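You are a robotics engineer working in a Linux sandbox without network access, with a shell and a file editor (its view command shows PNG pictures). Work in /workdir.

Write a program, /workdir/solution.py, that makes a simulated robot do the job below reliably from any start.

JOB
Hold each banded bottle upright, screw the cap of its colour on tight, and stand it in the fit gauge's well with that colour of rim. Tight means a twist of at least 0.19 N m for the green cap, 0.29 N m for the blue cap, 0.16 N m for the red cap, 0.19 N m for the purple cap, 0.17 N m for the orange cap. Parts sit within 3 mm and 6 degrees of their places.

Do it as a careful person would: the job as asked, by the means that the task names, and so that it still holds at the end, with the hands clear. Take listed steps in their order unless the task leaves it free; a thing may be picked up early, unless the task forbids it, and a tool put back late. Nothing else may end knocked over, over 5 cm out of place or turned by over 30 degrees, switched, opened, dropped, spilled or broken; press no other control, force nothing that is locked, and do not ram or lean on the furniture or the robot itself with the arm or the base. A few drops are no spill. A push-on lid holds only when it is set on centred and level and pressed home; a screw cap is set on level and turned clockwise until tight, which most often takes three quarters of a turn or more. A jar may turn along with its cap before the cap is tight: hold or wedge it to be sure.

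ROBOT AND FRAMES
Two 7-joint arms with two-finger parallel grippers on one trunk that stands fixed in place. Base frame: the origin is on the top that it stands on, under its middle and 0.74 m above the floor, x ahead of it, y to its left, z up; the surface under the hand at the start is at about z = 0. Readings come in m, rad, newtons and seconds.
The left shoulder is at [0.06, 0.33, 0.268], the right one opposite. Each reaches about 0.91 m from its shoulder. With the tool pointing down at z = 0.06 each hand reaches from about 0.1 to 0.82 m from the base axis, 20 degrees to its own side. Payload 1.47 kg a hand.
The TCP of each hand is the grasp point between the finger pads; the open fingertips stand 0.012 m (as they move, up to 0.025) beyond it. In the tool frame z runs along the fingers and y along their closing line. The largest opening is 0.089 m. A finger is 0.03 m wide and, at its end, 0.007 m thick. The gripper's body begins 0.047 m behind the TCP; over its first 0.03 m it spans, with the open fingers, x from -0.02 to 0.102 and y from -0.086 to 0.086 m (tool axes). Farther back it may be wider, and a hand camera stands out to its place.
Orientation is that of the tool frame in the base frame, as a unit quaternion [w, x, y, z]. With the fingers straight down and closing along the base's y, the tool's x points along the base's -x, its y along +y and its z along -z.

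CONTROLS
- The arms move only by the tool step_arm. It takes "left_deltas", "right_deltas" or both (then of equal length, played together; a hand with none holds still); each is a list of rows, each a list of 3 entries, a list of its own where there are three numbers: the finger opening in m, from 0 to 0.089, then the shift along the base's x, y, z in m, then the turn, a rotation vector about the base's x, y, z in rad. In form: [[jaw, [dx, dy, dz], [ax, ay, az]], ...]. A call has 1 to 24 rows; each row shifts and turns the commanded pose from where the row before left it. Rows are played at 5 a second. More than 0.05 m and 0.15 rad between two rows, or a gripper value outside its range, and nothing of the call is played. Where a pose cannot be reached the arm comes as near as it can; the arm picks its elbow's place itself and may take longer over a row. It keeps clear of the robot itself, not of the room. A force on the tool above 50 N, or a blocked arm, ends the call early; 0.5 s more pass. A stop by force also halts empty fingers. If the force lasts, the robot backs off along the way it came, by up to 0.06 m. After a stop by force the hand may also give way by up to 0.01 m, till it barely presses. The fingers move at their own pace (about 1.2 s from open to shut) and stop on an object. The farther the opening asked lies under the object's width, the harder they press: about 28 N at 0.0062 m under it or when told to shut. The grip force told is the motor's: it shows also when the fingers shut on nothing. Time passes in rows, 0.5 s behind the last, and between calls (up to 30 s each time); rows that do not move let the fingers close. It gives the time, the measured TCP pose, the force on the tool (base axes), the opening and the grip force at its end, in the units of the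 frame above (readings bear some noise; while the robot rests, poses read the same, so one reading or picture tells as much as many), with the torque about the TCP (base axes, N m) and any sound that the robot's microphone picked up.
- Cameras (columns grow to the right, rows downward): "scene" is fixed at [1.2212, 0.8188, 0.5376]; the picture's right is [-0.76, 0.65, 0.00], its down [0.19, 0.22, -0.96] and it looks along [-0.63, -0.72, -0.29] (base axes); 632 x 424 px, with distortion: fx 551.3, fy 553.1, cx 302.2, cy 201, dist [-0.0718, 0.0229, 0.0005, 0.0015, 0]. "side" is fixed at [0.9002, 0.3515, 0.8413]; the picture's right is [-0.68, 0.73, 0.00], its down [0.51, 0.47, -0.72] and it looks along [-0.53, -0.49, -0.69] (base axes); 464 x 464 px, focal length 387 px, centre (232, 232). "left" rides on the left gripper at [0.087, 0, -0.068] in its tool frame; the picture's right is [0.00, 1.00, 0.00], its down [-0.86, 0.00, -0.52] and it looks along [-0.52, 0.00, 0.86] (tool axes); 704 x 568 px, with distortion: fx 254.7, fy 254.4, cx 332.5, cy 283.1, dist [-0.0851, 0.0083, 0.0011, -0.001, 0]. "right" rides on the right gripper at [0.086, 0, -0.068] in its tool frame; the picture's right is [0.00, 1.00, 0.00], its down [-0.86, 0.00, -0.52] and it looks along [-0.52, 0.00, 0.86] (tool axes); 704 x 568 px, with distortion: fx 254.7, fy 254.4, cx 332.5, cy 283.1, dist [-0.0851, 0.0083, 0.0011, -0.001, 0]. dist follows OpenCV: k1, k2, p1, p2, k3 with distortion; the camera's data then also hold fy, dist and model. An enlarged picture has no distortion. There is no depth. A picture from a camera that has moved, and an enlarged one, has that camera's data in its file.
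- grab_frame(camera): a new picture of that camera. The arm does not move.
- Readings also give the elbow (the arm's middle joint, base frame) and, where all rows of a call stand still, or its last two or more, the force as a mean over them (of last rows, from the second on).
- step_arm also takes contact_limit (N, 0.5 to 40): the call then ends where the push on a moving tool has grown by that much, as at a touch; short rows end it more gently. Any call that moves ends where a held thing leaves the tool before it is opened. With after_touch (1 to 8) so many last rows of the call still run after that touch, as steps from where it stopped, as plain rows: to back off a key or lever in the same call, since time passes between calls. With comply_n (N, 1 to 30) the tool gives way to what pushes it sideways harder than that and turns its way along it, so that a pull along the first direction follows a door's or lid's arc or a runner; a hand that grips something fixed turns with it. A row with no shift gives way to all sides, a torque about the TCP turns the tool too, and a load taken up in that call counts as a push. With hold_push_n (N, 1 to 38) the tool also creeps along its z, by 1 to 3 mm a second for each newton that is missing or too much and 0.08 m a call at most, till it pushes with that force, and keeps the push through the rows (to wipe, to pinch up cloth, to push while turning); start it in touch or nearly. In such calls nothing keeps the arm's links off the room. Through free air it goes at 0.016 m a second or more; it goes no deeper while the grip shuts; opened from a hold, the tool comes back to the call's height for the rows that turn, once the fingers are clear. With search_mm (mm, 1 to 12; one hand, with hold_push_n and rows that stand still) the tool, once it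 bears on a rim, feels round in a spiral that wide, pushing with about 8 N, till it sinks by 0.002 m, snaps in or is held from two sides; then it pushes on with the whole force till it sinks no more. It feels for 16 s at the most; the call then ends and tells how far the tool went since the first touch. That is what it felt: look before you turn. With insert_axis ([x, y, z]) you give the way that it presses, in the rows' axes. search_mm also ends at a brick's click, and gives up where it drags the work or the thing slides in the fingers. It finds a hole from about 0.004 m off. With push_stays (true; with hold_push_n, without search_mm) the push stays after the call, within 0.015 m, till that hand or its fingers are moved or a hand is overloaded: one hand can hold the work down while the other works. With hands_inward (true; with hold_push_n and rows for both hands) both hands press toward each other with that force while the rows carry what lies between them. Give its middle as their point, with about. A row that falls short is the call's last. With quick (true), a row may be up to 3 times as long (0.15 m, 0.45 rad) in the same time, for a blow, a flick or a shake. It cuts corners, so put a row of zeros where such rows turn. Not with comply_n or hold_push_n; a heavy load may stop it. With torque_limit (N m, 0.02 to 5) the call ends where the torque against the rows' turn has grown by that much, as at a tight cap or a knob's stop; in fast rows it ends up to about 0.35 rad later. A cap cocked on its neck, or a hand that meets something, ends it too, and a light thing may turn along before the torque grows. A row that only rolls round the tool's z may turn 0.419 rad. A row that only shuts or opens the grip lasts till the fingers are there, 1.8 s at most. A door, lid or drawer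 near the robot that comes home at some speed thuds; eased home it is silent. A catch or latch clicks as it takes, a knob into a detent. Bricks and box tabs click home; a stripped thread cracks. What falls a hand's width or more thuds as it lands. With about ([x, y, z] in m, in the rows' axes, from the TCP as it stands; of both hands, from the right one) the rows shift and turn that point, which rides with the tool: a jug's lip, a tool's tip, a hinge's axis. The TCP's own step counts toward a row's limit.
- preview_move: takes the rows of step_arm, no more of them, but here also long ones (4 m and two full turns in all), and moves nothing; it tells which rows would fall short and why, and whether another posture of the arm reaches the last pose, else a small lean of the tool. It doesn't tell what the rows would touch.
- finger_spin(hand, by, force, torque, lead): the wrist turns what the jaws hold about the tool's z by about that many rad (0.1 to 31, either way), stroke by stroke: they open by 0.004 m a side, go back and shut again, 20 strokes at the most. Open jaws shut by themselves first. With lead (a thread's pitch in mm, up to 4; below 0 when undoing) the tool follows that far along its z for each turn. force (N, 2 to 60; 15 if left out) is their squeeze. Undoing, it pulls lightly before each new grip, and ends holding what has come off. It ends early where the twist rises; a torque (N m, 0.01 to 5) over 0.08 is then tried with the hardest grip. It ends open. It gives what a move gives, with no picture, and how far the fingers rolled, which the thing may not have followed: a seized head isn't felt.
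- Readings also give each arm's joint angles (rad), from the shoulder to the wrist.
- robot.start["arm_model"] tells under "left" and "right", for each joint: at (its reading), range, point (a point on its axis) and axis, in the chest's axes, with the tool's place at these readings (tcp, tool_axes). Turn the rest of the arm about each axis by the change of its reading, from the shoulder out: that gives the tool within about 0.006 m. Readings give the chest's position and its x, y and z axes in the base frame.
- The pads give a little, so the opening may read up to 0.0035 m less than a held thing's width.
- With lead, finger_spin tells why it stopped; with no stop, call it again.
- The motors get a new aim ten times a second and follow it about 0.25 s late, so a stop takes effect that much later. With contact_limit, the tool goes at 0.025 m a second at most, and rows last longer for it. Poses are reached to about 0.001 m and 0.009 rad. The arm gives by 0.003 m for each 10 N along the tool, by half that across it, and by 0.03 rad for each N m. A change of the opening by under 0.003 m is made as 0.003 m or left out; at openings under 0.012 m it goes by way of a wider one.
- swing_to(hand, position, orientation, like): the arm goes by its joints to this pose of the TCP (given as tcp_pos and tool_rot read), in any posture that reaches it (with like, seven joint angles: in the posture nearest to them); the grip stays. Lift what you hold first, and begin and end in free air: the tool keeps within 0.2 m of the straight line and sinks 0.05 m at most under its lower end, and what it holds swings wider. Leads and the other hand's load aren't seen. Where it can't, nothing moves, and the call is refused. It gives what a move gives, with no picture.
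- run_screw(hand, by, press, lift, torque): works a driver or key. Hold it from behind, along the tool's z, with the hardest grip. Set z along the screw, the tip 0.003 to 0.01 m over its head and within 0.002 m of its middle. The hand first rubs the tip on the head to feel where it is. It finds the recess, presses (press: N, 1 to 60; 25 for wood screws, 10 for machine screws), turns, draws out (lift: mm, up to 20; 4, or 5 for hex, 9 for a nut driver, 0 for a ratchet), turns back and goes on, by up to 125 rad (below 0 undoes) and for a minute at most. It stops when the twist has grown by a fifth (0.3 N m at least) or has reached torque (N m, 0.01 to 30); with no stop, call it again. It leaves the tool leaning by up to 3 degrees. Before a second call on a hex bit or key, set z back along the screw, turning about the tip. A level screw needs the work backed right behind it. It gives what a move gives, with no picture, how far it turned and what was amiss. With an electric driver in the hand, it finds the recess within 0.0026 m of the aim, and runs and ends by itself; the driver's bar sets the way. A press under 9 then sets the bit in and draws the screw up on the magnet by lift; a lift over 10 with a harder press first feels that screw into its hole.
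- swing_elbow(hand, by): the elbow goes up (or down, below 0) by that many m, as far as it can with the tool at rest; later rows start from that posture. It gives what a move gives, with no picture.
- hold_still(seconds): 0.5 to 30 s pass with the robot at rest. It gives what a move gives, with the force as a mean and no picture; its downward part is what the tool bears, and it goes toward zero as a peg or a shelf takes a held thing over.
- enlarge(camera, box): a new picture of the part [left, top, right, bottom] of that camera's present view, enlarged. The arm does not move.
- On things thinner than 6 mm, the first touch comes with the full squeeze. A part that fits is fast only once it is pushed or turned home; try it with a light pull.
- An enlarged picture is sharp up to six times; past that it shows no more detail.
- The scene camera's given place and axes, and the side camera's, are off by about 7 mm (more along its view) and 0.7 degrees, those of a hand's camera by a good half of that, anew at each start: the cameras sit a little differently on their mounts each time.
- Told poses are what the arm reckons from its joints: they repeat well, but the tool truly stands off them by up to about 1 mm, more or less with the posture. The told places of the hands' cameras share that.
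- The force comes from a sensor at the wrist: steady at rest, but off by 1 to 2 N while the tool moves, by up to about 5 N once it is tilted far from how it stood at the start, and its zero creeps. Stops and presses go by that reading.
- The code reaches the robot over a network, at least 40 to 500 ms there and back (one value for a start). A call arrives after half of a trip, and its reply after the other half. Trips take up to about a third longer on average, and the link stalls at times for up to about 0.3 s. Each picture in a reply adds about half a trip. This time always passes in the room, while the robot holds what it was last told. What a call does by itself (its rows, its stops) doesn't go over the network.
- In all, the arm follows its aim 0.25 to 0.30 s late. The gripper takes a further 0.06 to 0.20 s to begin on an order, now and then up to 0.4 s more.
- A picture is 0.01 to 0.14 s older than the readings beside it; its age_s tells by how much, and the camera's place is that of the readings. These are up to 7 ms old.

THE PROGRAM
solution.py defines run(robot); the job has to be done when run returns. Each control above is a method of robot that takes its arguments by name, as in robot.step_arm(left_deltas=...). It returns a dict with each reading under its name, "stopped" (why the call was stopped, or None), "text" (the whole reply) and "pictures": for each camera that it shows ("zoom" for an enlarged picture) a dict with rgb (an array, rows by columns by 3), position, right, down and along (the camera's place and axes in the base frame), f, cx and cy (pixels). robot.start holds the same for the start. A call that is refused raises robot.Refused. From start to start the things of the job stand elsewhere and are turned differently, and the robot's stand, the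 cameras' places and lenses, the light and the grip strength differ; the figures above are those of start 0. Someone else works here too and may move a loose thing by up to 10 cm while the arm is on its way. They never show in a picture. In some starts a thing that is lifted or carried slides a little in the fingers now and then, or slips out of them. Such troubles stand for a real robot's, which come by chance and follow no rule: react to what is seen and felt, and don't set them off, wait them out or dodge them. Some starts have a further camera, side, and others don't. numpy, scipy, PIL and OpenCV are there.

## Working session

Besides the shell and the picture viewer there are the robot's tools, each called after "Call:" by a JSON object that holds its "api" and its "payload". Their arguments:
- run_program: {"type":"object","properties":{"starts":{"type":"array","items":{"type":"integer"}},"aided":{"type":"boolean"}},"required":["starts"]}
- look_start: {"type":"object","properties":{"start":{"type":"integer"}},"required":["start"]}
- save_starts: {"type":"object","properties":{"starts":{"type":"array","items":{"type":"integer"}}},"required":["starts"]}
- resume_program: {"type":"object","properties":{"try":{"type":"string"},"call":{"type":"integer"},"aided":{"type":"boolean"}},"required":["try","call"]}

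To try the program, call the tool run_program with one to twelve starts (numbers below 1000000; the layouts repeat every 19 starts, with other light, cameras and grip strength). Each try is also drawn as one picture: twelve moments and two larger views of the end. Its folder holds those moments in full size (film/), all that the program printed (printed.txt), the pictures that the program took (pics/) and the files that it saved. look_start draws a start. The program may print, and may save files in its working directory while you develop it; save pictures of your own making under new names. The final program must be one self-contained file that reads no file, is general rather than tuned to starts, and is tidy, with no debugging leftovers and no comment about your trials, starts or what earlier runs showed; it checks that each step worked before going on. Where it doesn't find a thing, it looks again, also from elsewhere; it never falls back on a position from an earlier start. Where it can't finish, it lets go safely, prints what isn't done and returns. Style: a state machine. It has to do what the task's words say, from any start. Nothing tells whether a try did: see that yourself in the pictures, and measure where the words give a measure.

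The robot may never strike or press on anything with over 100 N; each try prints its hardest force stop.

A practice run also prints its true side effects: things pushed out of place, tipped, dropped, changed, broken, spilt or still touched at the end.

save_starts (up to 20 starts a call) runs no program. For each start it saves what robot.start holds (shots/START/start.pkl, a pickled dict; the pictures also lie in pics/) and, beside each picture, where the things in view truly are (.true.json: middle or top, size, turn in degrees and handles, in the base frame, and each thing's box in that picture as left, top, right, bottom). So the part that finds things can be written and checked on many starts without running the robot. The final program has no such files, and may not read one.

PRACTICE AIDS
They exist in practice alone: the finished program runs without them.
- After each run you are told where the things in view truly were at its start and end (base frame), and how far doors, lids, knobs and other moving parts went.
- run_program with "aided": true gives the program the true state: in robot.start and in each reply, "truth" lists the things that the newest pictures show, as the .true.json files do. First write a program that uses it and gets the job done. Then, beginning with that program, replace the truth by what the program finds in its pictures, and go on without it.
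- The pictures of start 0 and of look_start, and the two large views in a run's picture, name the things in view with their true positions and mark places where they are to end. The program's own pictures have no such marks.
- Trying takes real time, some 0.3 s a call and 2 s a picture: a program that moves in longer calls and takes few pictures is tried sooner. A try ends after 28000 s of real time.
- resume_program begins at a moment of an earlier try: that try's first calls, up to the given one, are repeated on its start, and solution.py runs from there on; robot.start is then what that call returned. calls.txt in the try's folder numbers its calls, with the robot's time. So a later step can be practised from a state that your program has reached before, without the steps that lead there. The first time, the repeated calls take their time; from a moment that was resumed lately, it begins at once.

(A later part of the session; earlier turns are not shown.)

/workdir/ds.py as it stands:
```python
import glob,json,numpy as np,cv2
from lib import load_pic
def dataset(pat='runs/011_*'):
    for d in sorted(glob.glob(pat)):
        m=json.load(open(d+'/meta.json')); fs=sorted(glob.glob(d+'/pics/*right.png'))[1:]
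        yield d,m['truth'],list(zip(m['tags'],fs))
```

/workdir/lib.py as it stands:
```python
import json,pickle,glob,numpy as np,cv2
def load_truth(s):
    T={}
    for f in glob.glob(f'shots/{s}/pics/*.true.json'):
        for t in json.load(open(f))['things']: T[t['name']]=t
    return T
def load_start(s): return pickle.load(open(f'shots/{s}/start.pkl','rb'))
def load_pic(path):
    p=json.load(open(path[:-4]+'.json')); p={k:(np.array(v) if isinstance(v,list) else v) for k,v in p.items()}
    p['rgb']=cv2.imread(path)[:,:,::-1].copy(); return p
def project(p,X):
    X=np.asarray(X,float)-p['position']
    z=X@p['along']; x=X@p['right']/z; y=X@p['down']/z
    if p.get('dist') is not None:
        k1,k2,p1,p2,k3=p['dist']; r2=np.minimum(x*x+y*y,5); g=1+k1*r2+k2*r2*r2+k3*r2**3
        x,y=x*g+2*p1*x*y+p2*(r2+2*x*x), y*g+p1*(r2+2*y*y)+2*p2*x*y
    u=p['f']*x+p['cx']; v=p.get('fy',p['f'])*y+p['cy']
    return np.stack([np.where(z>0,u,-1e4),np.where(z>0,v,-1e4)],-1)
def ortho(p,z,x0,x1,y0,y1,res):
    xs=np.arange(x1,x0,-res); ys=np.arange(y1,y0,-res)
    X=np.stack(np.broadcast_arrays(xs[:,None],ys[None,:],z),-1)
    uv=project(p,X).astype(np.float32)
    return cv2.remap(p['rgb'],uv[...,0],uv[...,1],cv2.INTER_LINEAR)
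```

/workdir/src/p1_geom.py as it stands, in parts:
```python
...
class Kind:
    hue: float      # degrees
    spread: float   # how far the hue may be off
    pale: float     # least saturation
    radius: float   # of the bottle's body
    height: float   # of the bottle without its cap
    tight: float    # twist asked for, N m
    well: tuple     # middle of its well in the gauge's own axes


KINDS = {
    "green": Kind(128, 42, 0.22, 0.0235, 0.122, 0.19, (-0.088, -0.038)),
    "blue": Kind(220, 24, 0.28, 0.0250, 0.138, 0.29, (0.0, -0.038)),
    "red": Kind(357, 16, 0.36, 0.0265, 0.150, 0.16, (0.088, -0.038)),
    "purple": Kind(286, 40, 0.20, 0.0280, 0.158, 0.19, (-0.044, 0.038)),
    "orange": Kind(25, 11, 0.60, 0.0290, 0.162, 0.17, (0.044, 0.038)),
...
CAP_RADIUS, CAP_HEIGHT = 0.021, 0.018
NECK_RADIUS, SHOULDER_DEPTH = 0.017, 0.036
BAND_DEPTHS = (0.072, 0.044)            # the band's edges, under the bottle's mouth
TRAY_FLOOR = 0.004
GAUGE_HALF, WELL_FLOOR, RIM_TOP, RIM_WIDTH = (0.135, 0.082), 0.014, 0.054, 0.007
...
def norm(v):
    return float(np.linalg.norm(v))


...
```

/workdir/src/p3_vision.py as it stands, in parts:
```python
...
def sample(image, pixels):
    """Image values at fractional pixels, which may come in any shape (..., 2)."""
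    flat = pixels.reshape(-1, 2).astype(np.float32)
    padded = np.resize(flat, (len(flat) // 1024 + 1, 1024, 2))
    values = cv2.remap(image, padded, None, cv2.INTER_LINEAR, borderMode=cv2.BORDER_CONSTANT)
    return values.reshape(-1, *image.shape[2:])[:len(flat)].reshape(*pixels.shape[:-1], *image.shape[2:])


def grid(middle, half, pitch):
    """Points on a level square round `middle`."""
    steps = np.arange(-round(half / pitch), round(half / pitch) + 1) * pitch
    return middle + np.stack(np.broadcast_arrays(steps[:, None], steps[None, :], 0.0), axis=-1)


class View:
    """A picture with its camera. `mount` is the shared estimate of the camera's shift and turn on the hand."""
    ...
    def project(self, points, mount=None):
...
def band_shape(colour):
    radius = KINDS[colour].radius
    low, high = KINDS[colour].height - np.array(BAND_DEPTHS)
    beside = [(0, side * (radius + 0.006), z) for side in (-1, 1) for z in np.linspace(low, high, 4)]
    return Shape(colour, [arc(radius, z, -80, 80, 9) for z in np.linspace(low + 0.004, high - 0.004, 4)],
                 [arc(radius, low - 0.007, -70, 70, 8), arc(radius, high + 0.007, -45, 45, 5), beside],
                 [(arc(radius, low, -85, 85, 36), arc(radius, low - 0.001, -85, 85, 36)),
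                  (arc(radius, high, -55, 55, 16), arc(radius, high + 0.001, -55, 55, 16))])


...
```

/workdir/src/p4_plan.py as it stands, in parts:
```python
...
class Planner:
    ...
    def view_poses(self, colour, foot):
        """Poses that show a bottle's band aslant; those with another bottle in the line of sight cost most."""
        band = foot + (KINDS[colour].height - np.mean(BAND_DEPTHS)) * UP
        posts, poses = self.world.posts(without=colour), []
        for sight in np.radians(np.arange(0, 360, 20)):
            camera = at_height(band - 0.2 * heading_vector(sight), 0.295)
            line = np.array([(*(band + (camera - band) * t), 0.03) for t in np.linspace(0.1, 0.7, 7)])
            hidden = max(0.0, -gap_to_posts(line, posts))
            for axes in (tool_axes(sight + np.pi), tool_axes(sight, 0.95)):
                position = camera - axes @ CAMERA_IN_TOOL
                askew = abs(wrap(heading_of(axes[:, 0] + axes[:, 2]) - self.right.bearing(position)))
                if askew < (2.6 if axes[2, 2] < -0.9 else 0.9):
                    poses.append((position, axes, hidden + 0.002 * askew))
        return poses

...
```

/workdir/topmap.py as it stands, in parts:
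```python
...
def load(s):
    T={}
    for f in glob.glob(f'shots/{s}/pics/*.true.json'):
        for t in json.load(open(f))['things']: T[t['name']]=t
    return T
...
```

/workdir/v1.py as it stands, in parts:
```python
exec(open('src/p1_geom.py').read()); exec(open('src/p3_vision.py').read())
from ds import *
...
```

View /workdir/v/m.png

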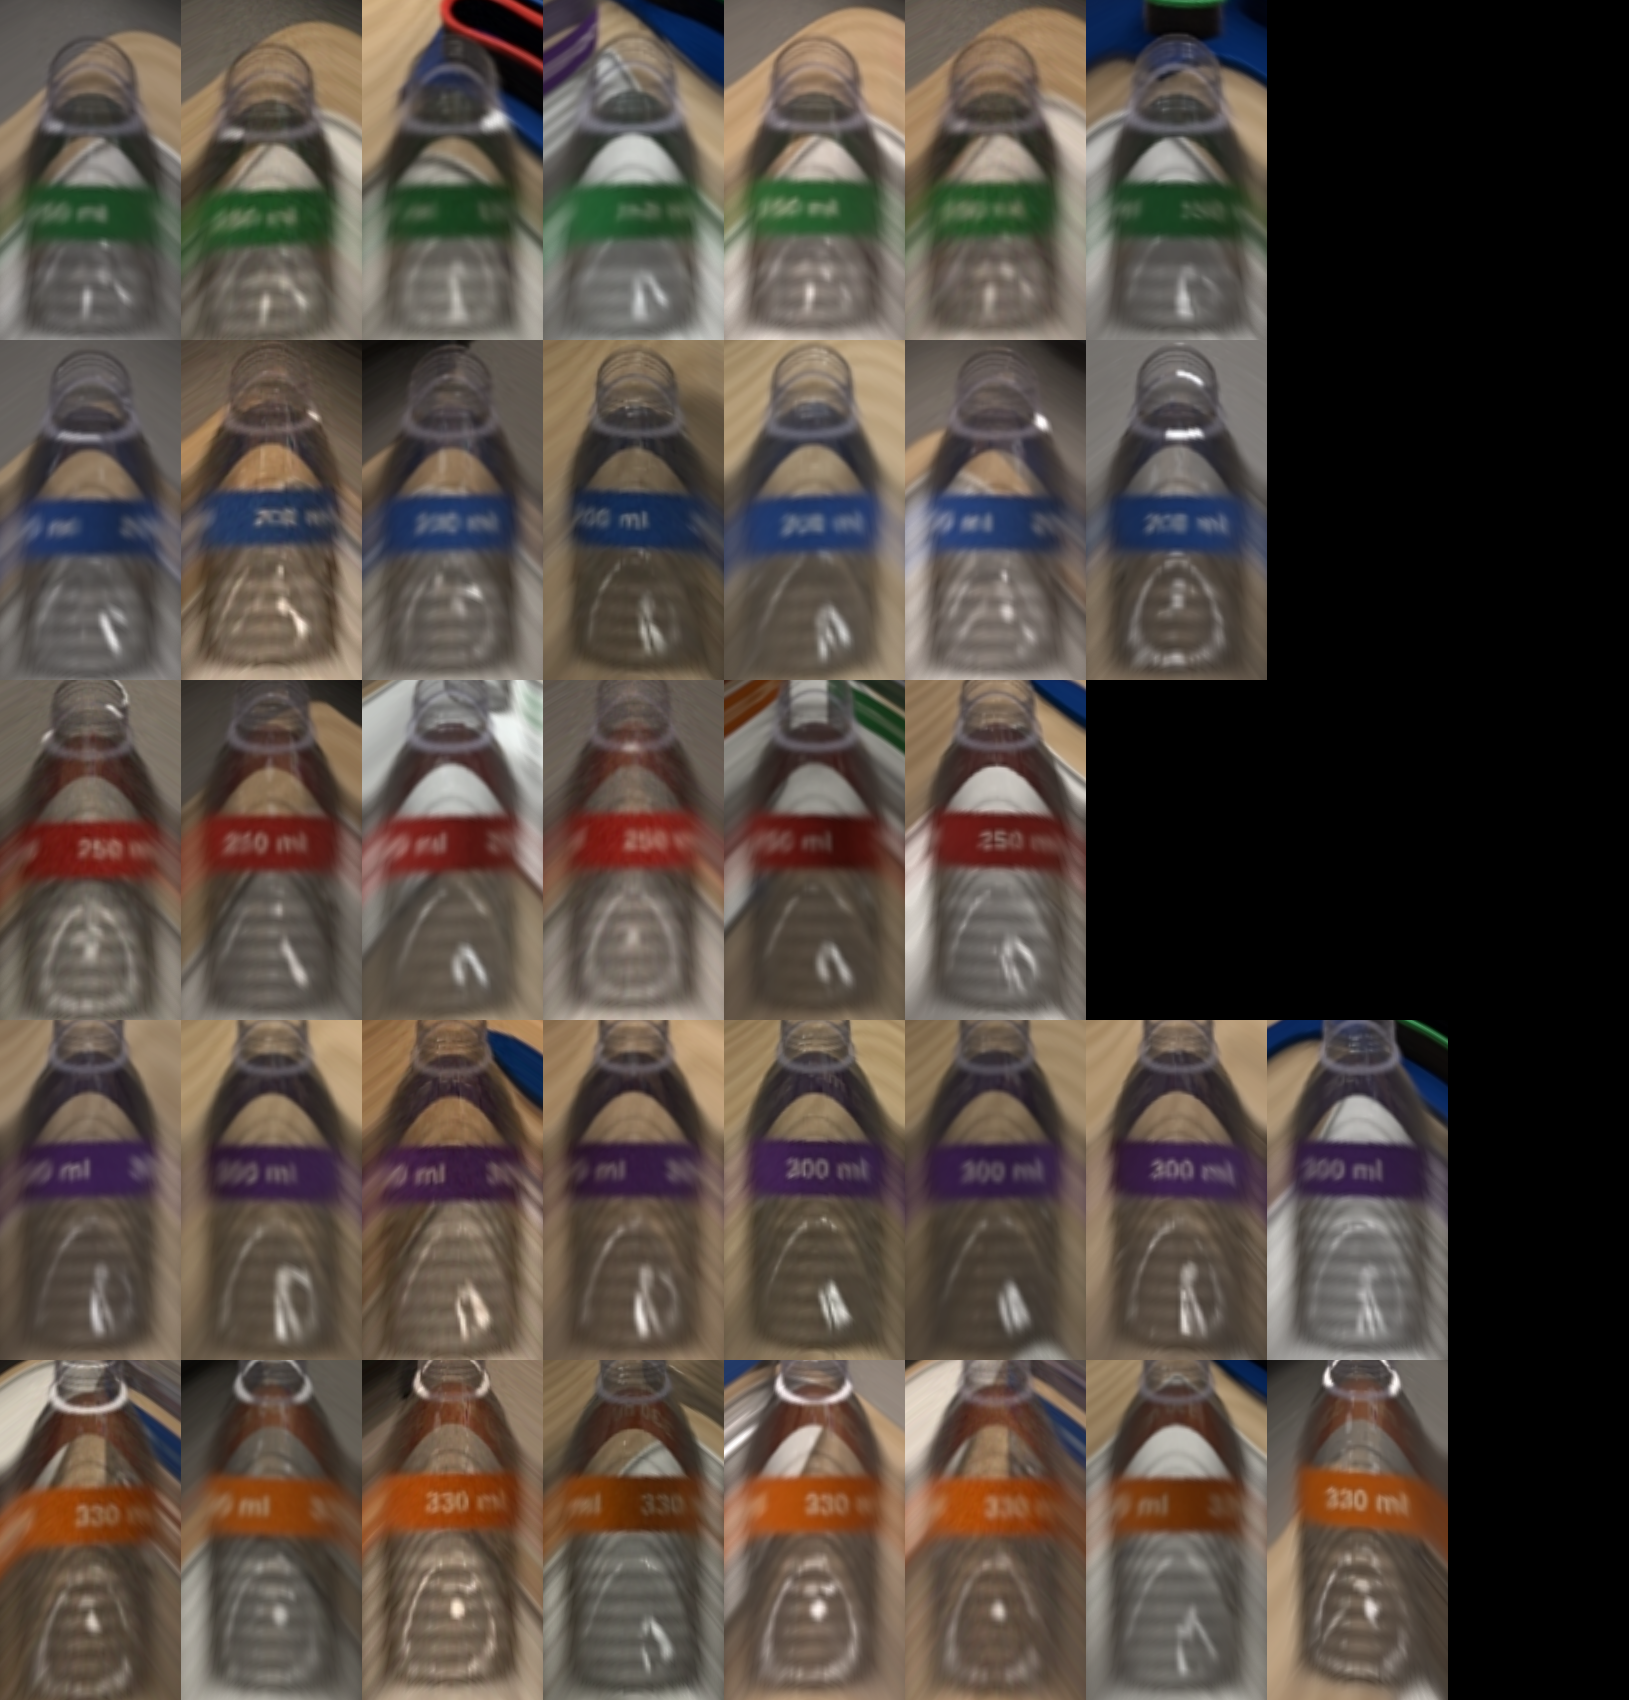

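```bash
cd /workdir && python3 - <<'E'
import re
s=open('src/p1_geom.py').read()
s=s.replace("""    height: float   # of the bottle without its cap
""","""    height: float   # of the bottle without its cap
    band: float     # height of the band's middle
""")
for h,b in(("0.122","0.0648"),("0.138","0.0785"),("0.150","0.0880"),("0.158","0.0946"),("0.162","0.0980")):
    s=s.replace(f", {h}, ",f", {h}, {b}, ")
s=s.replace("""NECK_RADIUS, SHOULDER_DEPTH = 0.017, 0.036
BAND_DEPTHS = (0.072, 0.044)            # the band's edges, under the bottle's mouth
""","""NECK_RADIUS, SHOULDER_DEPTH, BAND_WIDTH = 0.017, 0.036, 0.027
""")
open('src/p1_geom.py','w').write(s)
s=open('src/p3_vision.py').read()
s=s.replace("low, high = KINDS[colour].height - np.array(BAND_DEPTHS)","low, high = KINDS[colour].band + np.array([-0.5, 0.5]) * BAND_WIDTH")
open('src/p3_vision.py','w').write(s)
s=open('src/p4_plan.py').read()
s=s.replace("(KINDS[colour].height - np.mean(BAND_DEPTHS))","KINDS[colour].band")
open('src/p4_plan.py','w').write(s)
E
python3 v1.py
```

```text
runs/011_start100 coarse [7.2 3.1 3.2 4.9 1.8] [2.  2.8 2.2 1.  4. ] 3.0
  mount [ 2.2 -0.3 -5.6] [-2.4  0.4 -3.2] n 47 rms 0.28 err [-0.5 -0.3 -0.3 -0.2 -0.6  0.  -0.5 -0.1 -0.7 -0.5  0.2 -1.2 -0.7 -0.3 -0.9 -0.7 -0.6 -0.7] 5.2
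  local [-87.9 -37.9  87.9 -37.9 -44.   37.9  44.   37.9]
   g 3 [0.80 0.87 [ 1. -0.] [0.9 0.4]] b 4 [0.74 0.85 [1.3 0.6] [ 1.5 -0.2]] r 1 p 3 [0.75 0.90 [-0.9 -0.4] [-0.7 -0.6]] o 2 9.2
runs/011_start1001 coarse [11.1 11.2 12.1  8.4  9.1] [11.  11.2 13.  12.6 10. ] 2.7
  mount [ 6.8  4.8 -1.3] [-1.6  3.3  2.6] n 49 rms 0.29 err [-2.   0.1 -0.7 -0.3 -1.5  0.9 -1.   0.6 -1.  -0.1 -0.8 -0.1 -0.9 -0.5 -1.4 -0.2 -0.4  0.2] 4.9
  local [-87.5 -37.7  87.6 -37.7 -43.9  37.7  43.9  37.6]
   g 2 [0.84 0.87 [ 3.  -1.1] [ 2.7 -0.8]] b 7 r 2 [0.86 0.90 [ 2.8 -0.3] [ 2.7 -0.3]] p 0 o 6 [0.76 0.92 [ 5.4 -0.3] [ 4.9 -1. ]] 8.8
runs/011_start19 coarse [6.3 4.3 8.6 2.1 4.6] [2.  1.4 2.2 1.4 4.1] 2.5
  mount [ 2.9  0.3 -3.7] [ 1.1  1.2 -1.7] n 46 rms 0.18 err [ 1.6  0.4  0.2 -0.5  1.5 -0.2  1.  -1.   1.5 -0.5  1.5 -0.9  1.4 -0.7  1.5 -0.5  1.6 -0.1] 4.5
  local [-87.7 -37.9  87.8 -37.9 -44.1  37.9  44.   37.8]
   g 5 [0.78 0.83 [0. 0.] [-0.  -0.2]] b 1 r 3 p 1 [0.70 0.85 [0.6 1.3] [0.7 0.6]] o 9 [0.73 0.88 [-0.3  0.9] [1.  0.6]] 8.2
runs/011_start20 coarse [5.4 3.4 6.  2.  2.8] [2.  3.6 2.2 2.2 3. ] 2.6
  mount [ 1.9  0.4 -3.8] [ 3.2  0.8 -0.2] n 37 rms 0.25 err [ 1.5 -0.3  2.3  0.2  1.4 -0.   1.8  0.5  1.5  0.5  1.5  0.8  0.8  1.1  1.7  1.4  1.1  1. ] 4.4
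  local [-88.  -38.1  88.1 -38.  -44.1  38.1  44.1  38. ]
   g 5 b 9 [0.62 0.77 [-3.  0.] [-2.4 -0.7]] r 2 p 4 [0.63 0.75 [1. 0.] [ 1.  -0.3]] o 2 [0.87 0.87 [-0.9 -0.3] [-1.2 -0.5]] 7.8
runs/011_start23 coarse [5.4 3.1 5.7 7.4 7.5] [7.1 6.7 9.4 6.4 8.2] 2.3
  mount [ 0.8 -0.3 -1.6] [-8.2  0.6  2.5] n 45 rms 0.22 err [ 0.5 -0.5  0.1  0.9 -0.2 -0.4 -0.1  0.3 -0.5  0.3 -0.5  0.8 -0.6  0.3 -0.6  0.6 -0.2  0.7] 4.3
  local [-88.  -38.   88.  -37.9 -44.1  38.   44.1  37.9]
   g 3 b 3 [0.79 0.88 [0. 0.] [-0.3 -0.5]] r 2 [0.87 0.90 [0. 0.] [-0.4  0.1]] p 3 [0.68 0.81 [-0.3  0.9] [-0.6  0.1]] o 11 7.9
runs/011_start26 coarse [0.9 3.2 6.3 2.4 5. ] [4.2 5.4 0.  3.2 4.5] 2.3
  mount [-1.4 -0.2 10.4] [ 1.9 -1.5 -4.2] n 41 rms 0.14 err [-1.   0.4 -1.  -0.1 -0.7  0.2 -0.7 -0.  -1.5 -0.5 -0.7 -0.1 -1.  -0.6 -0.9  0.1 -1.4  0.3] 4.1
  local [-88.  -38.   87.9 -37.9 -44.   37.9  44.1  37.9]
   g 1 b 3 [0.74 0.90 [-1.6  1.6] [-1.5  1. ]] r 1 p 2 [0.80 0.88 [-1.  1.] [-1.2  0.4]] o 1 [0.80 0.83 [0. 1.] [-0.3  0.1]] 7.7
runs/011_start28 coarse [2. 2. 2. 2. 2.] [ 5.4  7.2  5.8  5.4 12.2] 2.3
  mount [ 2.   3.9 -4. ] [ 4.6 -2.7  3.7] n 44 rms 0.18 err [ 1.2  0.   2.2  0.   1.4  0.3  2.2  0.3  1.4 -0.2  1.3  0.5  1.6  0.6  1.   0.   0.9  0.4] 4.3
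  local [-88.2 -38.   88.3 -38.  -44.2  38.1  44.2  37.9]
   g 3 [0.85 0.88 [ 0.9 -0.3] [ 0.1 -0.5]] b 1 [0.81 0.94 [ 0. -1.] [ 0.1 -0.9]] r 2 [0.82 0.92 [0. 0.] [-0.3 -0.7]] p 4 o 4 7.9
runs/011_start31 coarse [3.3 3.6 4.5 4.7 5.2] [10.6  6.4  9.9  9.4 10.8] 2.6
  mount [ 1.3  3.7 -1.3] [-1.8 -2.6 -1.4] n 45 rms 0.34 err [ 0.5  0.5  0.6 -0.2  0.8  0.3  0.9 -0.1  0.7  1.1  0.8  0.7  1.4  0.9  0.9  0.3  1.7  0.5] 4.7
  local [-88.1 -38.   88.1 -38.  -44.1  38.   44.1  38. ]
   g 6 [0.83 0.87 [-1.  0.] [-1.3  0.4]] b 5 [0.71 0.85 [0. 1.] [-0.3  0.3]] r 3 p 3 o 3 [0.75 0.85 [-0.3  0.9] [-0.1 -0.5]] 8.4
runs/011_start32 coarse [3.6 3.9 6.1 6.  7. ] [1.4 2.2 2.2 0.  2.2] 2.6
  mount [-0.6 -0.2  1.8] [ 3.4 -0.   3.5] n 50 rms 0.26 err [ 0.5 -0.4  1.2 -1.2  1.1  0.1  1.2 -0.4  0.7 -0.1  1.   0.4  1.2  0.4  0.6 -0.1  1.4  0.5] 4.8
  local [-87.9 -37.8  88.  -37.8 -44.1  37.8  44.1  37.8]
   g 5 [0.81 0.85 [ 0. -1.] [-0.8 -0.7]] b 1 r 4 [0.91 0.87 [-1.4  0.1] [-1.6 -0.4]] p 9 o 1 [0.78 0.88 [1.5 1.6] [ 0.8 -0.1]] 8.5
runs/011_start33 coarse [6.  6.7 7.7 7.5 8.3] [7.  2.8 6.1 6.3 7. ] 2.4
  mount [-3.   4.3  1.5] [-2.6  1.9  4.6] n 46 rms 0.23 err [-0.9  0.3 -0.3 -0.6 -0.4  0.3  0.2 -0.1  0.5  0.1 -0.1 -0.4  0.3 -0.6  0.1  0.   0.6 -0.2] 4.3
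  local [-87.9 -37.9  87.9 -37.9 -44.1  38.   44.1  37.8]
   g 1 b 1 r 4 [0.86 0.87 [-0.9  0.4] [-1.1  0.3]] p 1 [0.81 0.88 [0. 0.] [-0.1 -0.4]] o 4 [0.64 0.81 [0. 1.] [0.2 0.1]] 7.6
runs/011_start35 coarse [10.6 12.1 13.7 11.2 12.7] [5.4 5.8 3.6 2.2 4. ] 2.3
  mount [ 3.7  0.1 -6.4] [-0.9  3.9 -3.1] n 40 rms 0.37 err [-0.8  1.1 -0.6  1.1 -0.9  1.2 -0.8  1.4 -0.9  0.7 -1.2  0.3 -0.9  1.  -1.7  0.8 -0.4  0.5] 4.3
  local [-87.9 -37.9  87.9 -37.9 -43.9  38.   43.9  37.8]
   g 2 b 1 r 3 [0.85 0.85 [-2.  1.] [-1.7  0.7]] p 3 [0.79 0.88 [ 0.4 -0.9] [-0.6  0.8]] o 1 [0.78 0.88 [-4.8  1.5] [-1.8  1.9]] 8.0
runs/011_start36 coarse [8.3 5.6 3.6 6.2 3.1] [1.  2.2 2.2 1.4 3.2] 2.5
  mount [-1.6 -1.7 -0.8] [ 0.7  2.2 -2.6] n 37 rms 0.14 err [ 0.5 -0.1  0.4 -0.4  0.5 -0.3  0.5 -0.2  0.1 -0.2  0.3 -0.3  0.5 -0.6 -0.1  0.1  0.7 -0.3] 4.5
  local [-87.9 -38.   87.9 -37.9 -44.   38.   44.   37.9]
   g 5 [0.81 0.88 [0. 1.] [-0.5  0.4]] b 2 [0.86 0.88 [-0.7  0.8] [0.1 0.2]] r 2 p 2 [0.79 0.88 [-0.9 -0.3] [-0.7  0.7]] o 5 8.3
```

```bash
cd /workdir && cat > v3.py <<'E'
exec(open('src/p1_geom.py').read()); exec(open('src/p3_vision.py').read())
from ds import *
import pickle
M=pickle.load(open('mounts.pkl','rb')); tiles=[]
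G=grid(np.array([.3,0,0]),.3,.002)
for d,T,fs in dataset():
    V=[View(load_pic(f),M[d]) for t,f in fs[:9]]
    S=[];C=[]
    for v in V:
        px=v.project(G); ok=(px[...,0]>2)&(px[...,0]<700)&(px[...,1]>2)&(px[...,1]<315)&(np.linalg.norm(G-v.position,axis=-1)<.55)
        rgb=sample(v.rgb,px); w=(rgb[...,0]-rgb[...,2])/(rgb[...,0]+rgb[...,2]+.02)
        S.append(np.where(ok,w,np.nan)); C.append(np.where(ok[...,None],rgb,np.nan))
    S=np.array(S); n=(~np.isnan(S)).sum(0)
    import warnings; warnings.simplefilter('ignore')
    med=np.nan_to_num(np.nanmedian(S,0)); col=np.nan_to_num(np.nanmedian(C,0))
    tiles.append(np.hstack([(col[::-1,::-1,::-1]*255).astype(np.uint8),cv2.applyColorMap((np.clip(med[::-1,::-1]*2+.2,0,1)*255).astype(np.uint8),cv2.COLORMAP_JET)]))
cv2.imwrite('v/m.png',np.vstack([np.hstack(tiles[i:i+3]) for i in range(0,12,3)]))
E
python3 v3.py
```

```text
(no output)
```

View /workdir/v/m.png

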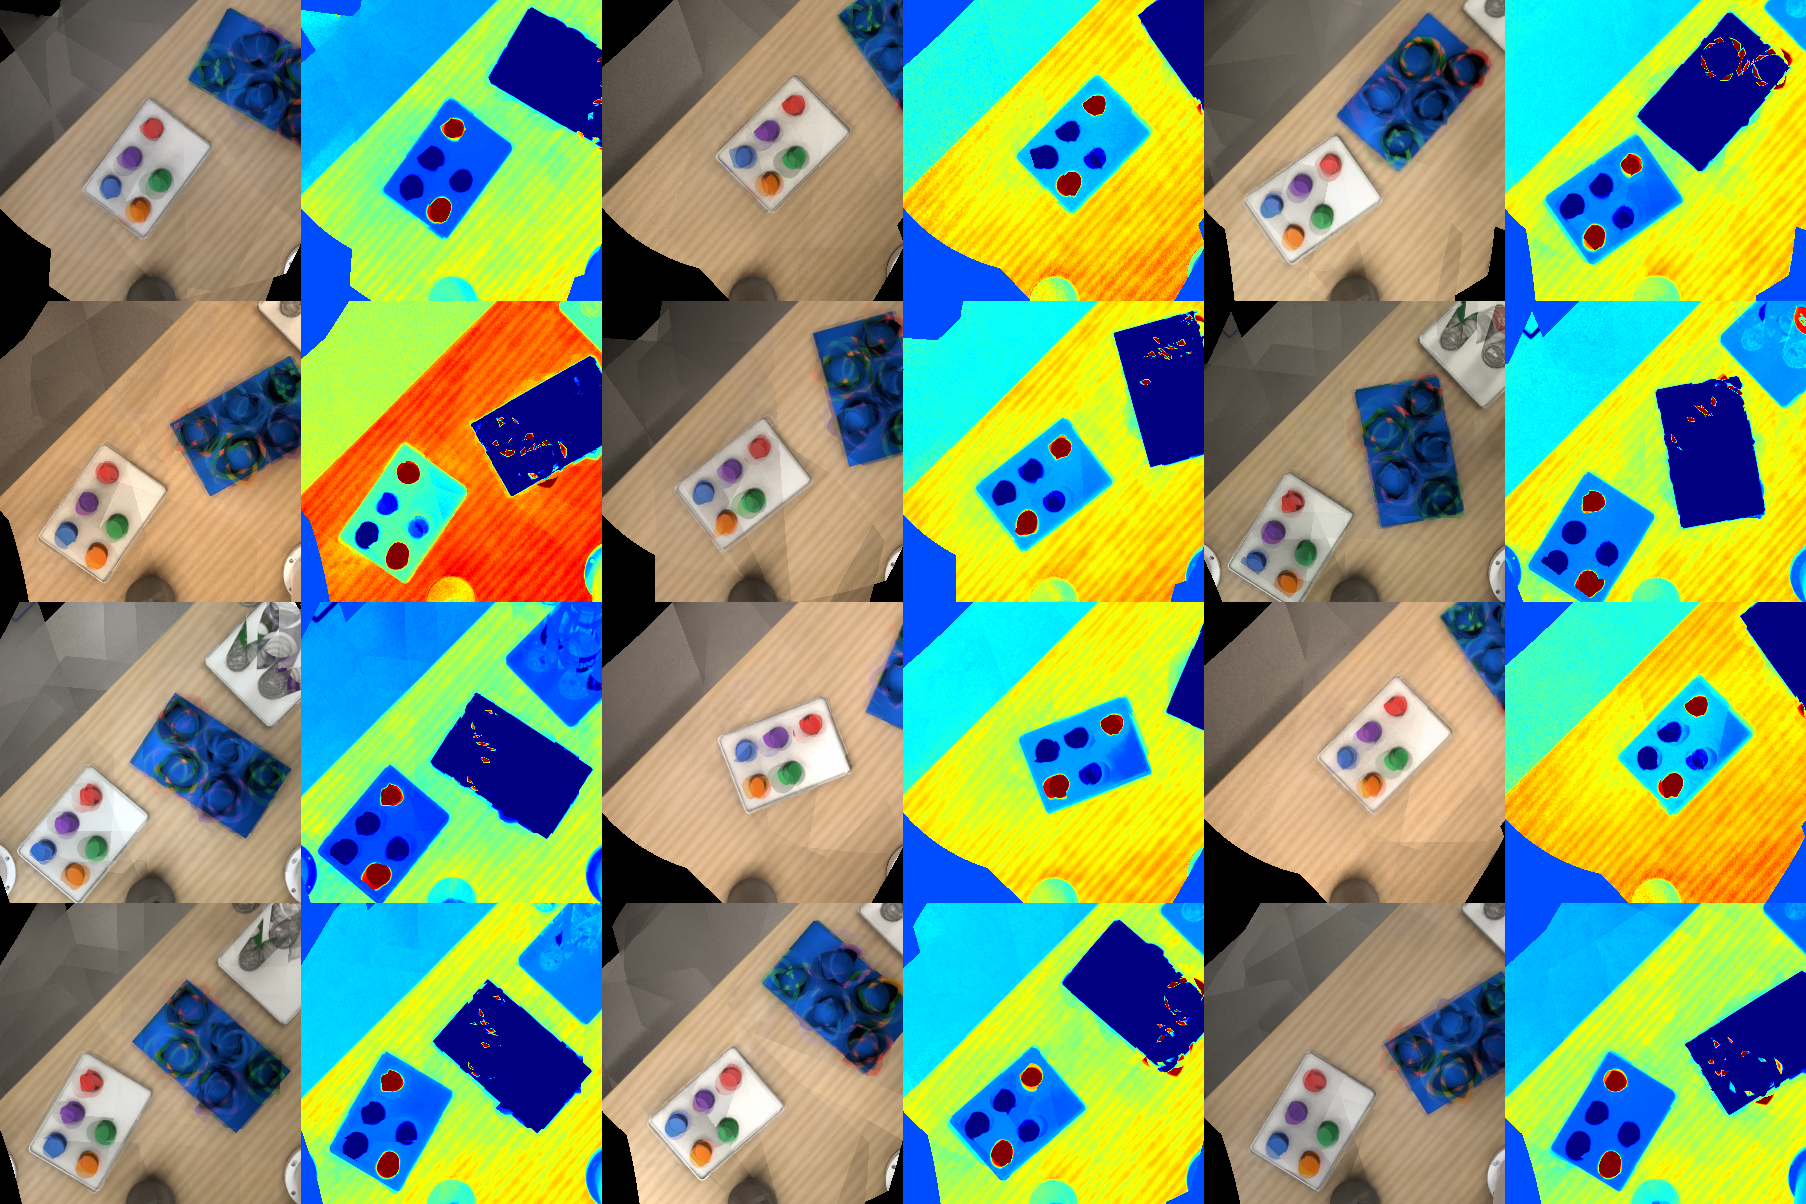

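```bash
cd /workdir && cut -c1-420 runs/010_start10/printed.txt | grep -v "^{" | sed -n 1,120p
```

```text
[4.0] park l [0.5852 0.5508 0.3438] F [0.1 0.2 0.1] Tz -0.01 gap 0.0888 0.0 q [-0.39  0.2  -0.01  1.5   0.    1.3  -2.4 ]
[8.1] flip l [0.6407 0.4964 0.3671] F [0.7 0.3 0.1] Tz -0.02 gap 0.0888 0.0 q [ 2.28 -0.28 -2.49  1.44 -0.06  1.2  -2.36]
[15.8] over r [ 0.4469 -0.1436  0.3308] F [-0.3 -0.3 -0.1] Tz 0.02 gap 0.0888 0.1 q [ 0.45 -0.54  0.    2.43  0.    0.74  0.  ]
stand [ 0.5  -0.09  0.  ] -115.0 0.04
[64.6] high l [ 0.5414 -0.0006  0.2212] F [0.2 0.1 0.5] Tz -0.01 gap 0.08 0.0 q [ 2.61 -1.01 -2.13  1.63  0.72  1.25 -2.08]
[67.4] wait l [ 0.5417 -0.0003  0.0719] F [0.  0.7 0.6] Tz 0.06 gap 0.08 0.1 q [ 2.61 -1.44 -2.1   1.51  0.38  1.15 -2.12]
== purple tilt 15.0
moved [0. 0. 0.]
[78.6] neck r [ 0.6375 -0.6028  0.1666] F [-0.2 -0.2 -0.5] Tz 0.01 gap 0.0347 28.1 q [-0.42  0.44 -0.02  1.71  0.01  0.73 -0.  ]
[80.1] lifted r [ 0.6385 -0.6031  0.1971] F [ 0.  -0.1 -0.6] Tz -0.01 gap 0.0347 27.7 q [-0.42  0.41 -0.02  1.66  0.01  0.8  -0.  ]
   STOP step_arm stopped in row 8 (right hand): the force on the tool changed by as much as was asked; the commanded pose now lies on the row's line, as far along as t
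[91.5] down r [ 0.4982 -0.0904  0.1666] F [-0.3 -0.3  0.2] Tz 0.01 gap 0.0347 27.9 q [ 0.48  0.02  0.03  2.3  -0.01  0.56  0.01]
dz -0.0004985796811863841
[99.8] hold l [ 0.5032 -0.0814  0.0661] F [0.5 0.2 1.1] Tz -0.05 gap 0.0536 27.9 q [ 2.71 -1.46 -2.06  1.61  0.42  0.94 -2.15]
[106.2] feel r [ 0.4996 -0.0903  0.165 ] F [-0.2 -0.5  0. ] Tz 0.02 gap 0.0339 27.5 q [ 0.46  0.17  0.04  2.02 -0.    0.95 -0.64]
   dF [-0.265  -0.0977 -0.2006] [0.1 0.2 1.1]
[114.5] feel r [ 0.5002 -0.0905  0.1655] F [ 0.3  0.6 -0.3] Tz -0.07 gap 0.0339 28.0 q [ 0.55  0.17 -0.05  2.02  0.01  0.94  0.93]
   dF [ 0.2159 -1.2018 -0.0959] [-0.3 -0.5  1.1]
moved [0. 0. 0.]
[129.1] cap r [ 0.3281 -0.026   0.0315] F [ 0.  -0.3 -0.5] Tz 0.0 gap 0.0413 27.7 q [ 0.79  0.18  0.05  2.48 -0.01  0.48  0.79]
off [-0.001  0.    -0.175]
   STOP step_arm stopped in row 8 (right hand): the force on the tool changed by as much as was asked; the commanded pose now lies on the row's line, as far along as t
[143.7] touch r [ 0.4996 -0.0897  0.175 ] F [-0.5 -0.4  0.6] Tz 0.0 gap 0.0413 27.4 q [ 0.48  0.15  0.03  2.01 -0.01  0.97 -2.74]
err [0. 0. 0.] depth 0.010000000000000009
[157.1] stroke 5.49 r [ 0.4999 -0.0901  0.1718] F [-1.1 -0.8  3.9] Tz 0.04 gap 0.0413 27.7 q [ 0.78  0.16 -0.29  2.02  0.06  0.96  2.75]
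[163.7] back r [ 0.4998 -0.0898  0.1676] F [-0.1 -0.4 -0.4] Tz 0.0 gap 0.0499 0.0 q [ 0.31  0.17  0.2   2.02 -0.04  0.96 -2.68]
[165.7] regrip r [ 0.4998 -0.0899  0.1677] F [-0.4  0.   0. ] Tz -0.01 gap 0.0413 26.9 q [ 0.31  0.17  0.2   2.02 -0.04  0.96 -2.67]
   STOP step_arm stopped in row 14 (right hand): the torque grew by the amount asked; the commanded pose is now the measured one
[171.0] stroke 7.37 r [ 0.5001 -0.0897  0.1666] F [-0.8 -0.4  0.5] Tz -0.11 gap 0.0413 26.9 q [ 0.43  0.17  0.07  2.02 -0.02  0.96 -0.79]
(0.14, -0.13, 168, -159) (0.16, -0.19, 165, -159) (0.21, -0.22, 162, -159) (0.24, -0.24, 160, -159) (0.26, -0.26, 157, -159) (0.31, -0.28, 154, -159) (0.35, -0.33, 151, -159)
[186.1] free r [ 0.5001 -0.0894  0.1665] F [-0.2 -0.6 -0.3] Tz 0.0 gap 0.0413 27.4 q [ 0.45  0.17  0.05  2.01 -0.02  0.96 -0.45]
[192.8] over well r [ 0.5103 -0.3031  0.2435] F [-0.3 -0.5 -0.6] Tz -0.01 gap 0.0413 27.0 q [ 0.22 -0.07 -0.15  2.07 -0.01  1.14  0.01]
[ 0.5102 -0.3031  0.012 ] {'name': 'purple banded bottle', 'centre': [0.51, -0.304, 0.156], 'size': [0.056, 0.056, 0.158], 'yaw': 148.0, 'tilt': 0, 'foot_top_z': [0.077, 0.235]}
   STOP step_arm stopped in row 21 (right hand): the force on the tool changed by as much as was asked; the commanded pose now lies on the row's line, as far along as 
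[199.7] in well r [ 0.5097 -0.3041  0.1806] F [-0.2 -0.5  0.1] Tz 0.0 gap 0.0413 27.3 q [ 0.21 -0.01 -0.15  2.2  -0.    0.95  0.01]
err [0. 0. 0.] dz 0.0020999999999999908
[ 0.5102 -0.3031  0.012 ] {'name': 'purple banded bottle', 'centre': [0.511, -0.304, 0.093], 'size': [0.056, 0.056, 0.158], 'yaw': 148.0, 'tilt': 0, 'foot_top_z': [0.014, 0.172]}
== green tilt 15.0
moved [0. 0. 0.]
[213.9] neck r [ 0.7241 -0.4179  0.1358] F [-0.2 -0.1  0.1] Tz 0.01 gap 0.0344 27.2 q [-0.09  0.59 -0.02  1.57 -0.11  0.73  0.4 ]
[215.2] lifted r [ 0.7233 -0.4176  0.1651] F [-0.4 -0.1 -0.7] Tz 0.0 gap 0.0344 28.1 q [-0.1   0.56 -0.01  1.54 -0.1   0.8   0.38]
   STOP step_arm stopped in row 7 (right hand): the force on the tool changed by as much as was asked; the commanded pose now lies on the row's line, as far along as t
[225.1] down r [ 0.4968 -0.0914  0.132 ] F [-0.2 -0.3  0.3] Tz 0.01 gap 0.0344 28.2 q [ 0.4   0.08  0.1   2.34 -0.03  0.46  0.03]
dz 0.0009014203188136283
[233.3] hold l [ 0.5035 -0.0816  0.0667] F [0.2 0.7 0.7] Tz 0.02 gap 0.0464 27.2 q [ 2.72 -1.46 -2.06  1.6   0.41  0.95 -2.14]
[239.3] feel r [ 0.5002 -0.0898  0.1294] F [ 0.3 -0.9  0. ] Tz 0.02 gap 0.0347 28.1 q [ 0.38  0.23  0.13  2.06 -0.04  0.86 -0.6 ]
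   dF [-0.1472  0.6229  0.1016] [-0.5  1.3  0.4]
[247.3] feel r [ 0.4998 -0.0911  0.1299] F [-1.  -2.5  0.2] Tz 0.1 gap 0.0347 28.5 q [ 0.51  0.22 -0.01  2.07  0.    0.86  0.93]
   dF [-0.0268  2.5494 -0.4   ] [1.1 3.1 0.5]
moved [0. 0. 0.]
[261.2] cap r [ 0.2842 -0.0841  0.0309] F [-0.2 -0.4 -0.2] Tz 0.0 gap 0.0416 27.5 q [ 0.77 -0.01  0.06  2.74  0.01  0.41  1.04]
off [ 0.    -0.002 -0.143]
   STOP step_arm stopped in row 9 (right hand): the force on the tool changed by as much as was asked; the commanded pose now lies on the row's line, as far along as t
[276.5] touch r [ 0.5005 -0.0918  0.1356] F [-0.5  0.1  0.1] Tz 0.02 gap 0.0416 27.5 q [ 0.48  0.21  0.02  2.06 -0.01  0.87 -2.76]
err [0.0015 0.     0.    ] depth 0.013399999999999995
[288.5] stroke 5.44 r [ 0.5011 -0.0916  0.1324] F [-3.6  0.9  3.6] Tz 0.04 gap 0.0416 27.5 q [ 0.93  0.25 -0.46  2.05  0.15  0.88  2.69]
[295.6] back r [ 0.5013 -0.0921  0.1318] F [ 0.  -0.6  0.2] Tz 0.01 gap 0.0504 0.1 q [ 0.38  0.22  0.12  2.06 -0.04  0.86 -2.62]
[297.9] regrip r [ 0.5011 -0.0921  0.1318] F [-0.5 -0.3  0.2] Tz -0.02 gap 0.0416 26.7 q [ 0.38  0.22  0.12  2.06 -0.04  0.86 -2.62]
   STOP step_arm stopped in row 15 (right hand): the torque grew by the amount asked; the commanded pose is now the measured one
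[303.2] stroke 7.29 r [ 0.5    -0.0924  0.1307] F [-1.1 -0.5  0.1] Tz -0.1 gap 0.0416 26.8 q [ 0.53  0.22 -0.04  2.06  0.    0.87 -0.77]
(0.12, -0.05, -173, -171) (0.17, -0.1, -176, -171) (0.2, -0.13, -179, -171) (0.22, -0.15, 178, -171) (0.27, -0.2, 175, -171) (0.31, -0.23, 173, -171) (0.33, -0.29, 169, -172)
[318.2] free r [ 0.5002 -0.0917  0.1306] F [-0.3  0.  -0.4] Tz -0.01 gap 0.0416 26.9 q [ 0.56  0.22 -0.07  2.05  0.02  0.87 -0.43]
[325.9] over well r [ 0.5407 -0.3833  0.2084] F [ 0.   0.1 -0.5] Tz -0.01 gap 0.0416 26.7 q [ 0.22  0.07 -0.33  2.02  0.03  1.05  0.5 ]
[ 0.5406 -0.3831  0.012 ] {'name': 'green banded bottle', 'centre': [0.542, -0.384, 0.138], 'size': [0.047, 0.047, 0.122], 'yaw': 99.0, 'tilt': 0, 'foot_top_z': [0.077, 0.199]}
   STOP step_arm stopped in row 7 (right hand): the force on the tool changed by as much as was asked; the commanded pose now lies on the row's line, as far along as t
[329.9] in well r [ 0.5417 -0.3834  0.1775] F [-1.1 -0.4  0. ] Tz 0.0 gap 0.0416 27.6 q [ 0.21  0.11 -0.33  2.06  0.04  0.98  0.5 ]
err [0.002 0.    0.   ] dz 0.03489999999999999
   TEXT step_arm ['the right tool went since the first touch: [-0.0056, -0.0031, -0.0002]']
[351.4] search r [ 0.5369 -0.3865  0.1442] F [3.9 1.  3.1] Tz 0.01 gap 0.0416 26.7 q [ 0.19  0.13 -0.32  2.15  0.05  0.85  0.45]
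dz 0.0015999999999999903
[ 0.5406 -0.3831  0.012 ] {'name': 'green banded bottle', 'centre': [0.539, -0.387, 0.075], 'size': [0.047, 0.047, 0.122], 'yaw': 101.0, 'tilt': 0, 'foot_top_z': [0.014, 0.136]}
== orange tilt 30.0
moved [0. 0. 0.]
[367.5] neck r [ 0.7419 -0.51    0.1761] F [-0.5  0.5 -0.3] Tz -0.03 gap 0.0347 26.8 q [-0.25  0.53 -0.01  1.68  0.01  0.41 -0.01]
[369.0] lifted r [ 0.7413 -0.5107  0.2062] F [-0.5 -0.1 -1.2] Tz 0.02 gap 0.0347 26.9 q [-0.25  0.49 -0.01  1.65  0.01  0.48 -0.01]
   STOP step_arm stopped in row 8 (right hand): the force on the tool changed by as much as was asked; the commanded pose now lies on the row's line, as far along as t
[378.8] down r [ 0.4953 -0.0915  0.1722] F [-0.4 -0.1  0.4] Tz -0.01 gap 0.0347 26.5 q [ 0.48 -0.08  0.03  2.53  0.01  0.16 -0.  ]
dz -0.0002185842870421062
[386.9] hold l [ 0.5035 -0.082   0.0666] F [-0.1  0.5  0.8] Tz 0.04 gap 0.0568 27.7 q [ 2.71 -1.47 -2.05  1.6   0.41  0.95 -2.14]
[393.4] feel r [ 0.5005 -0.0894  0.1692] F [ 0.2 -0.3  0. ] Tz 0.03 gap 0.0347 28.0 q [ 0.52  0.17 -0.03  2.01  0.01  0.96 -0.64]
   dF [-0.0129  0.447  -0.0008] [-0.6  0.7  0.7]
[401.4] feel r [ 0.4996 -0.0903  0.1688] F [-0.9 -1.4  0.7] Tz 0.05 gap 0.0347 27.8 q [ 0.6   0.16 -0.11  2.02  0.02  0.96  0.92]
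   dF [ 0.0668  0.8498 -0.5034] [0.4 1.5 0.7]
moved [0. 0. 0.]
[414.1] cap r [ 0.2287 -0.0427  0.0309] F [-0.2 -0.2  0.1] Tz 0.02 gap 0.0413 27.0 q [ 0.99 -0.    0.05  2.74  0.    0.41 -0.01]
off [ 0.    -0.001 -0.18 ]
   STOP step_arm stopped in row 4 (right hand): the force on the tool changed by as much as was asked; the commanded pose now lies on the row's line, as far along as t
[427.8] touch r [ 0.4999 -0.0884  0.1892] F [-0.2 -0.3  0.1] Tz 0.01 gap 0.0413 27.5 q [ 0.57  0.14 -0.07  1.99  0.01  1.   -2.75]
err [0.     0.0025 0.    ] depth -0.00020000000000000573
   STOP step_arm stopped in row 4 (right hand): it sank and bears again, or is held from two sides; the commanded pose is now the measured one
   TEXT step_arm ['the right tool went since the first touch: [-0.0014, -0.0026, -0.0104]']
[433.6] search r [ 0.499  -0.0909  0.1786] F [0.9 0.  0.2] Tz -0.01 gap 0.0413 26.9 q [ 0.56  0.15 -0.06  2.01  0.    0.98 -2.75]
depth 0.010399999999999993
[445.8] stroke 5.51 r [ 0.4996 -0.0903  0.1752] F [-1.  -0.7  4.3] Tz 0.03 gap 0.0413 27.0 q [ 0.84  0.16 -0.35  2.02  0.06  0.97  2.76]
[452.6] back r [ 0.4992 -0.0912  0.1725] F [-0.3 -0.3 -0.4] Tz 0.01 gap 0.0504 0.1 q [ 0.38  0.16  0.13  2.02 -0.03  0.96 -2.69]
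[454.6] regrip r [ 0.4992 -0.0909  0.1724] F [-0.1 -0.2 -0.2] Tz 0.0 gap 0.0416 27.4 q [ 0.38  0.16  0.13  2.02 -0.03  0.96 -2.68]
   STOP step_arm stopped in row 14 (right hand): the torque grew by the amount asked; the commanded pose is now the measured one
[460.2] stroke 7.38 r [ 0.4994 -0.0908  0.1713] F [ 0.1 -0.3  0.3] Tz -0.09 gap 0.0416 27.0 q [ 0.48  0.16  0.02  2.02 -0.01  0.96 -0.81]
(0.13, -0.13, 111, 118) (0.13, -0.12, 109, 118) (0.17, -0.16, 106, 118) (0.21, -0.19, 103, 118) (0.23, -0.22, 100, 118) (0.28, -0.27, 97, 118) (0.3, -0.28, 95, 118)
[475.3] free r [ 0.4991 -0.0904  0.1711] F [-0.2 -0.3 -0.1] Tz 0.01 gap 0.0416 26.2 q [ 0.5   0.16 -0.    2.01 -0.    0.97 -0.46]
[480.5] over well r [ 0.5638 -0.2359  0.2489] F [-0.1 -0.4 -0.5] Tz 0.0 gap 0.0416 26.9 q [ 0.18  0.13  0.    1.82  0.    1.19 -0.  ]
[ 0.5643 -0.2363  0.012 ] {'name': 'orange banded bottle', 'centre': [0.564, -0.236, 0.159], 'size': [0.058, 0.058, 0.162], 'yaw': 72.0, 'tilt': 0, 'foot_top_z': [0.078, 0.24]}
   STOP step_arm stopped in row 22 (right hand): the force on the tool changed by as much as was asked; the commanded pose now lies on the row's line, as far along as 
[487.4] in well r [ 0.5649 -0.2337  0.1851] F [-0.9 -0.4  0.7] Tz 0.01 gap 0.0416 26.9 q [ 0.18  0.18  0.    1.94 -0.    1.02  0.01]
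err [0.    0.003 0.   ] dz 0.001999999999999974
[ 0.5643 -0.2363  0.012 ] {'name': 'orange banded bottle', 'centre': [0.565, -0.234, 0.095], 'size': [0.058, 0.058, 0.162], 'yaw': 72.0, 'tilt': 0, 'foot_top_z': [0.014, 0.176]}
== blue tilt 30.0
moved [0. 0. 0.]
[502.7] neck r [ 0.7924 -0.5838  0.1524] F [-0.2  0.1 -0.5] Tz 0.0 gap 0.0347 26.8 q [-0.32  0.82 -0.01  1.26  0.01  0.54  0.  ]
[504.2] lifted r [ 0.792  -0.5834  0.1828] F [-0.4  0.  -0.8] Tz 0.0 gap 0.0347 26.4 q [-0.33  0.78 -0.01  1.25  0.01  0.59 -0.01]
   STOP step_arm stopped in row 8 (right hand): the force on the tool changed by as much as was asked; the commanded pose now lies on the row's line, as far along as t
[516.3] down r [ 0.4943 -0.0922  0.1483] F [-0.4  0.7  0.5] Tz -0.03 gap 0.0344 26.3 q [ 0.47 -0.02  0.03  2.55 -0.01  0.08  0.01]
dz -0.00011858428704211721
[524.9] hold l [ 0.5039 -0.0818  0.0661] F [-0.5  0.5  0.9] Tz 0.08 gap 0.0493 27.6 q [ 2.71 -1.48 -2.05  1.6   0.41  0.94 -2.14]
[531.2] feel r [ 0.4998 -0.091   0.1452] F [ 0.7 -1.1  0. ] Tz -0.01 gap 0.0347 27.6 q [ 0.51  0.2  -0.01  2.05  0.    0.89 -0.64]
   dF [-0.3425  1.1547 -0.4993] [-1.1  1.   0.8]
[539.2] feel r [ 0.4995 -0.0905  0.1458] F [-1.  -2.3  0.7] Tz 0.07 gap 0.0347 27.6 q [ 0.61  0.2  -0.12  2.05  0.03  0.9   0.91]
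   dF [ 0.6337  2.795  -1.1942] [1.2 2.5 1.1]
moved [0. 0. 0.]
[551.2] cap r [0.2717 0.0162 0.0312] F [ 0.1 -0.1 -0.2] Tz 0.02 gap 0.0 21.5 q [ 0.98  0.18  0.04  2.48 -0.01  0.48  0.  ]
```

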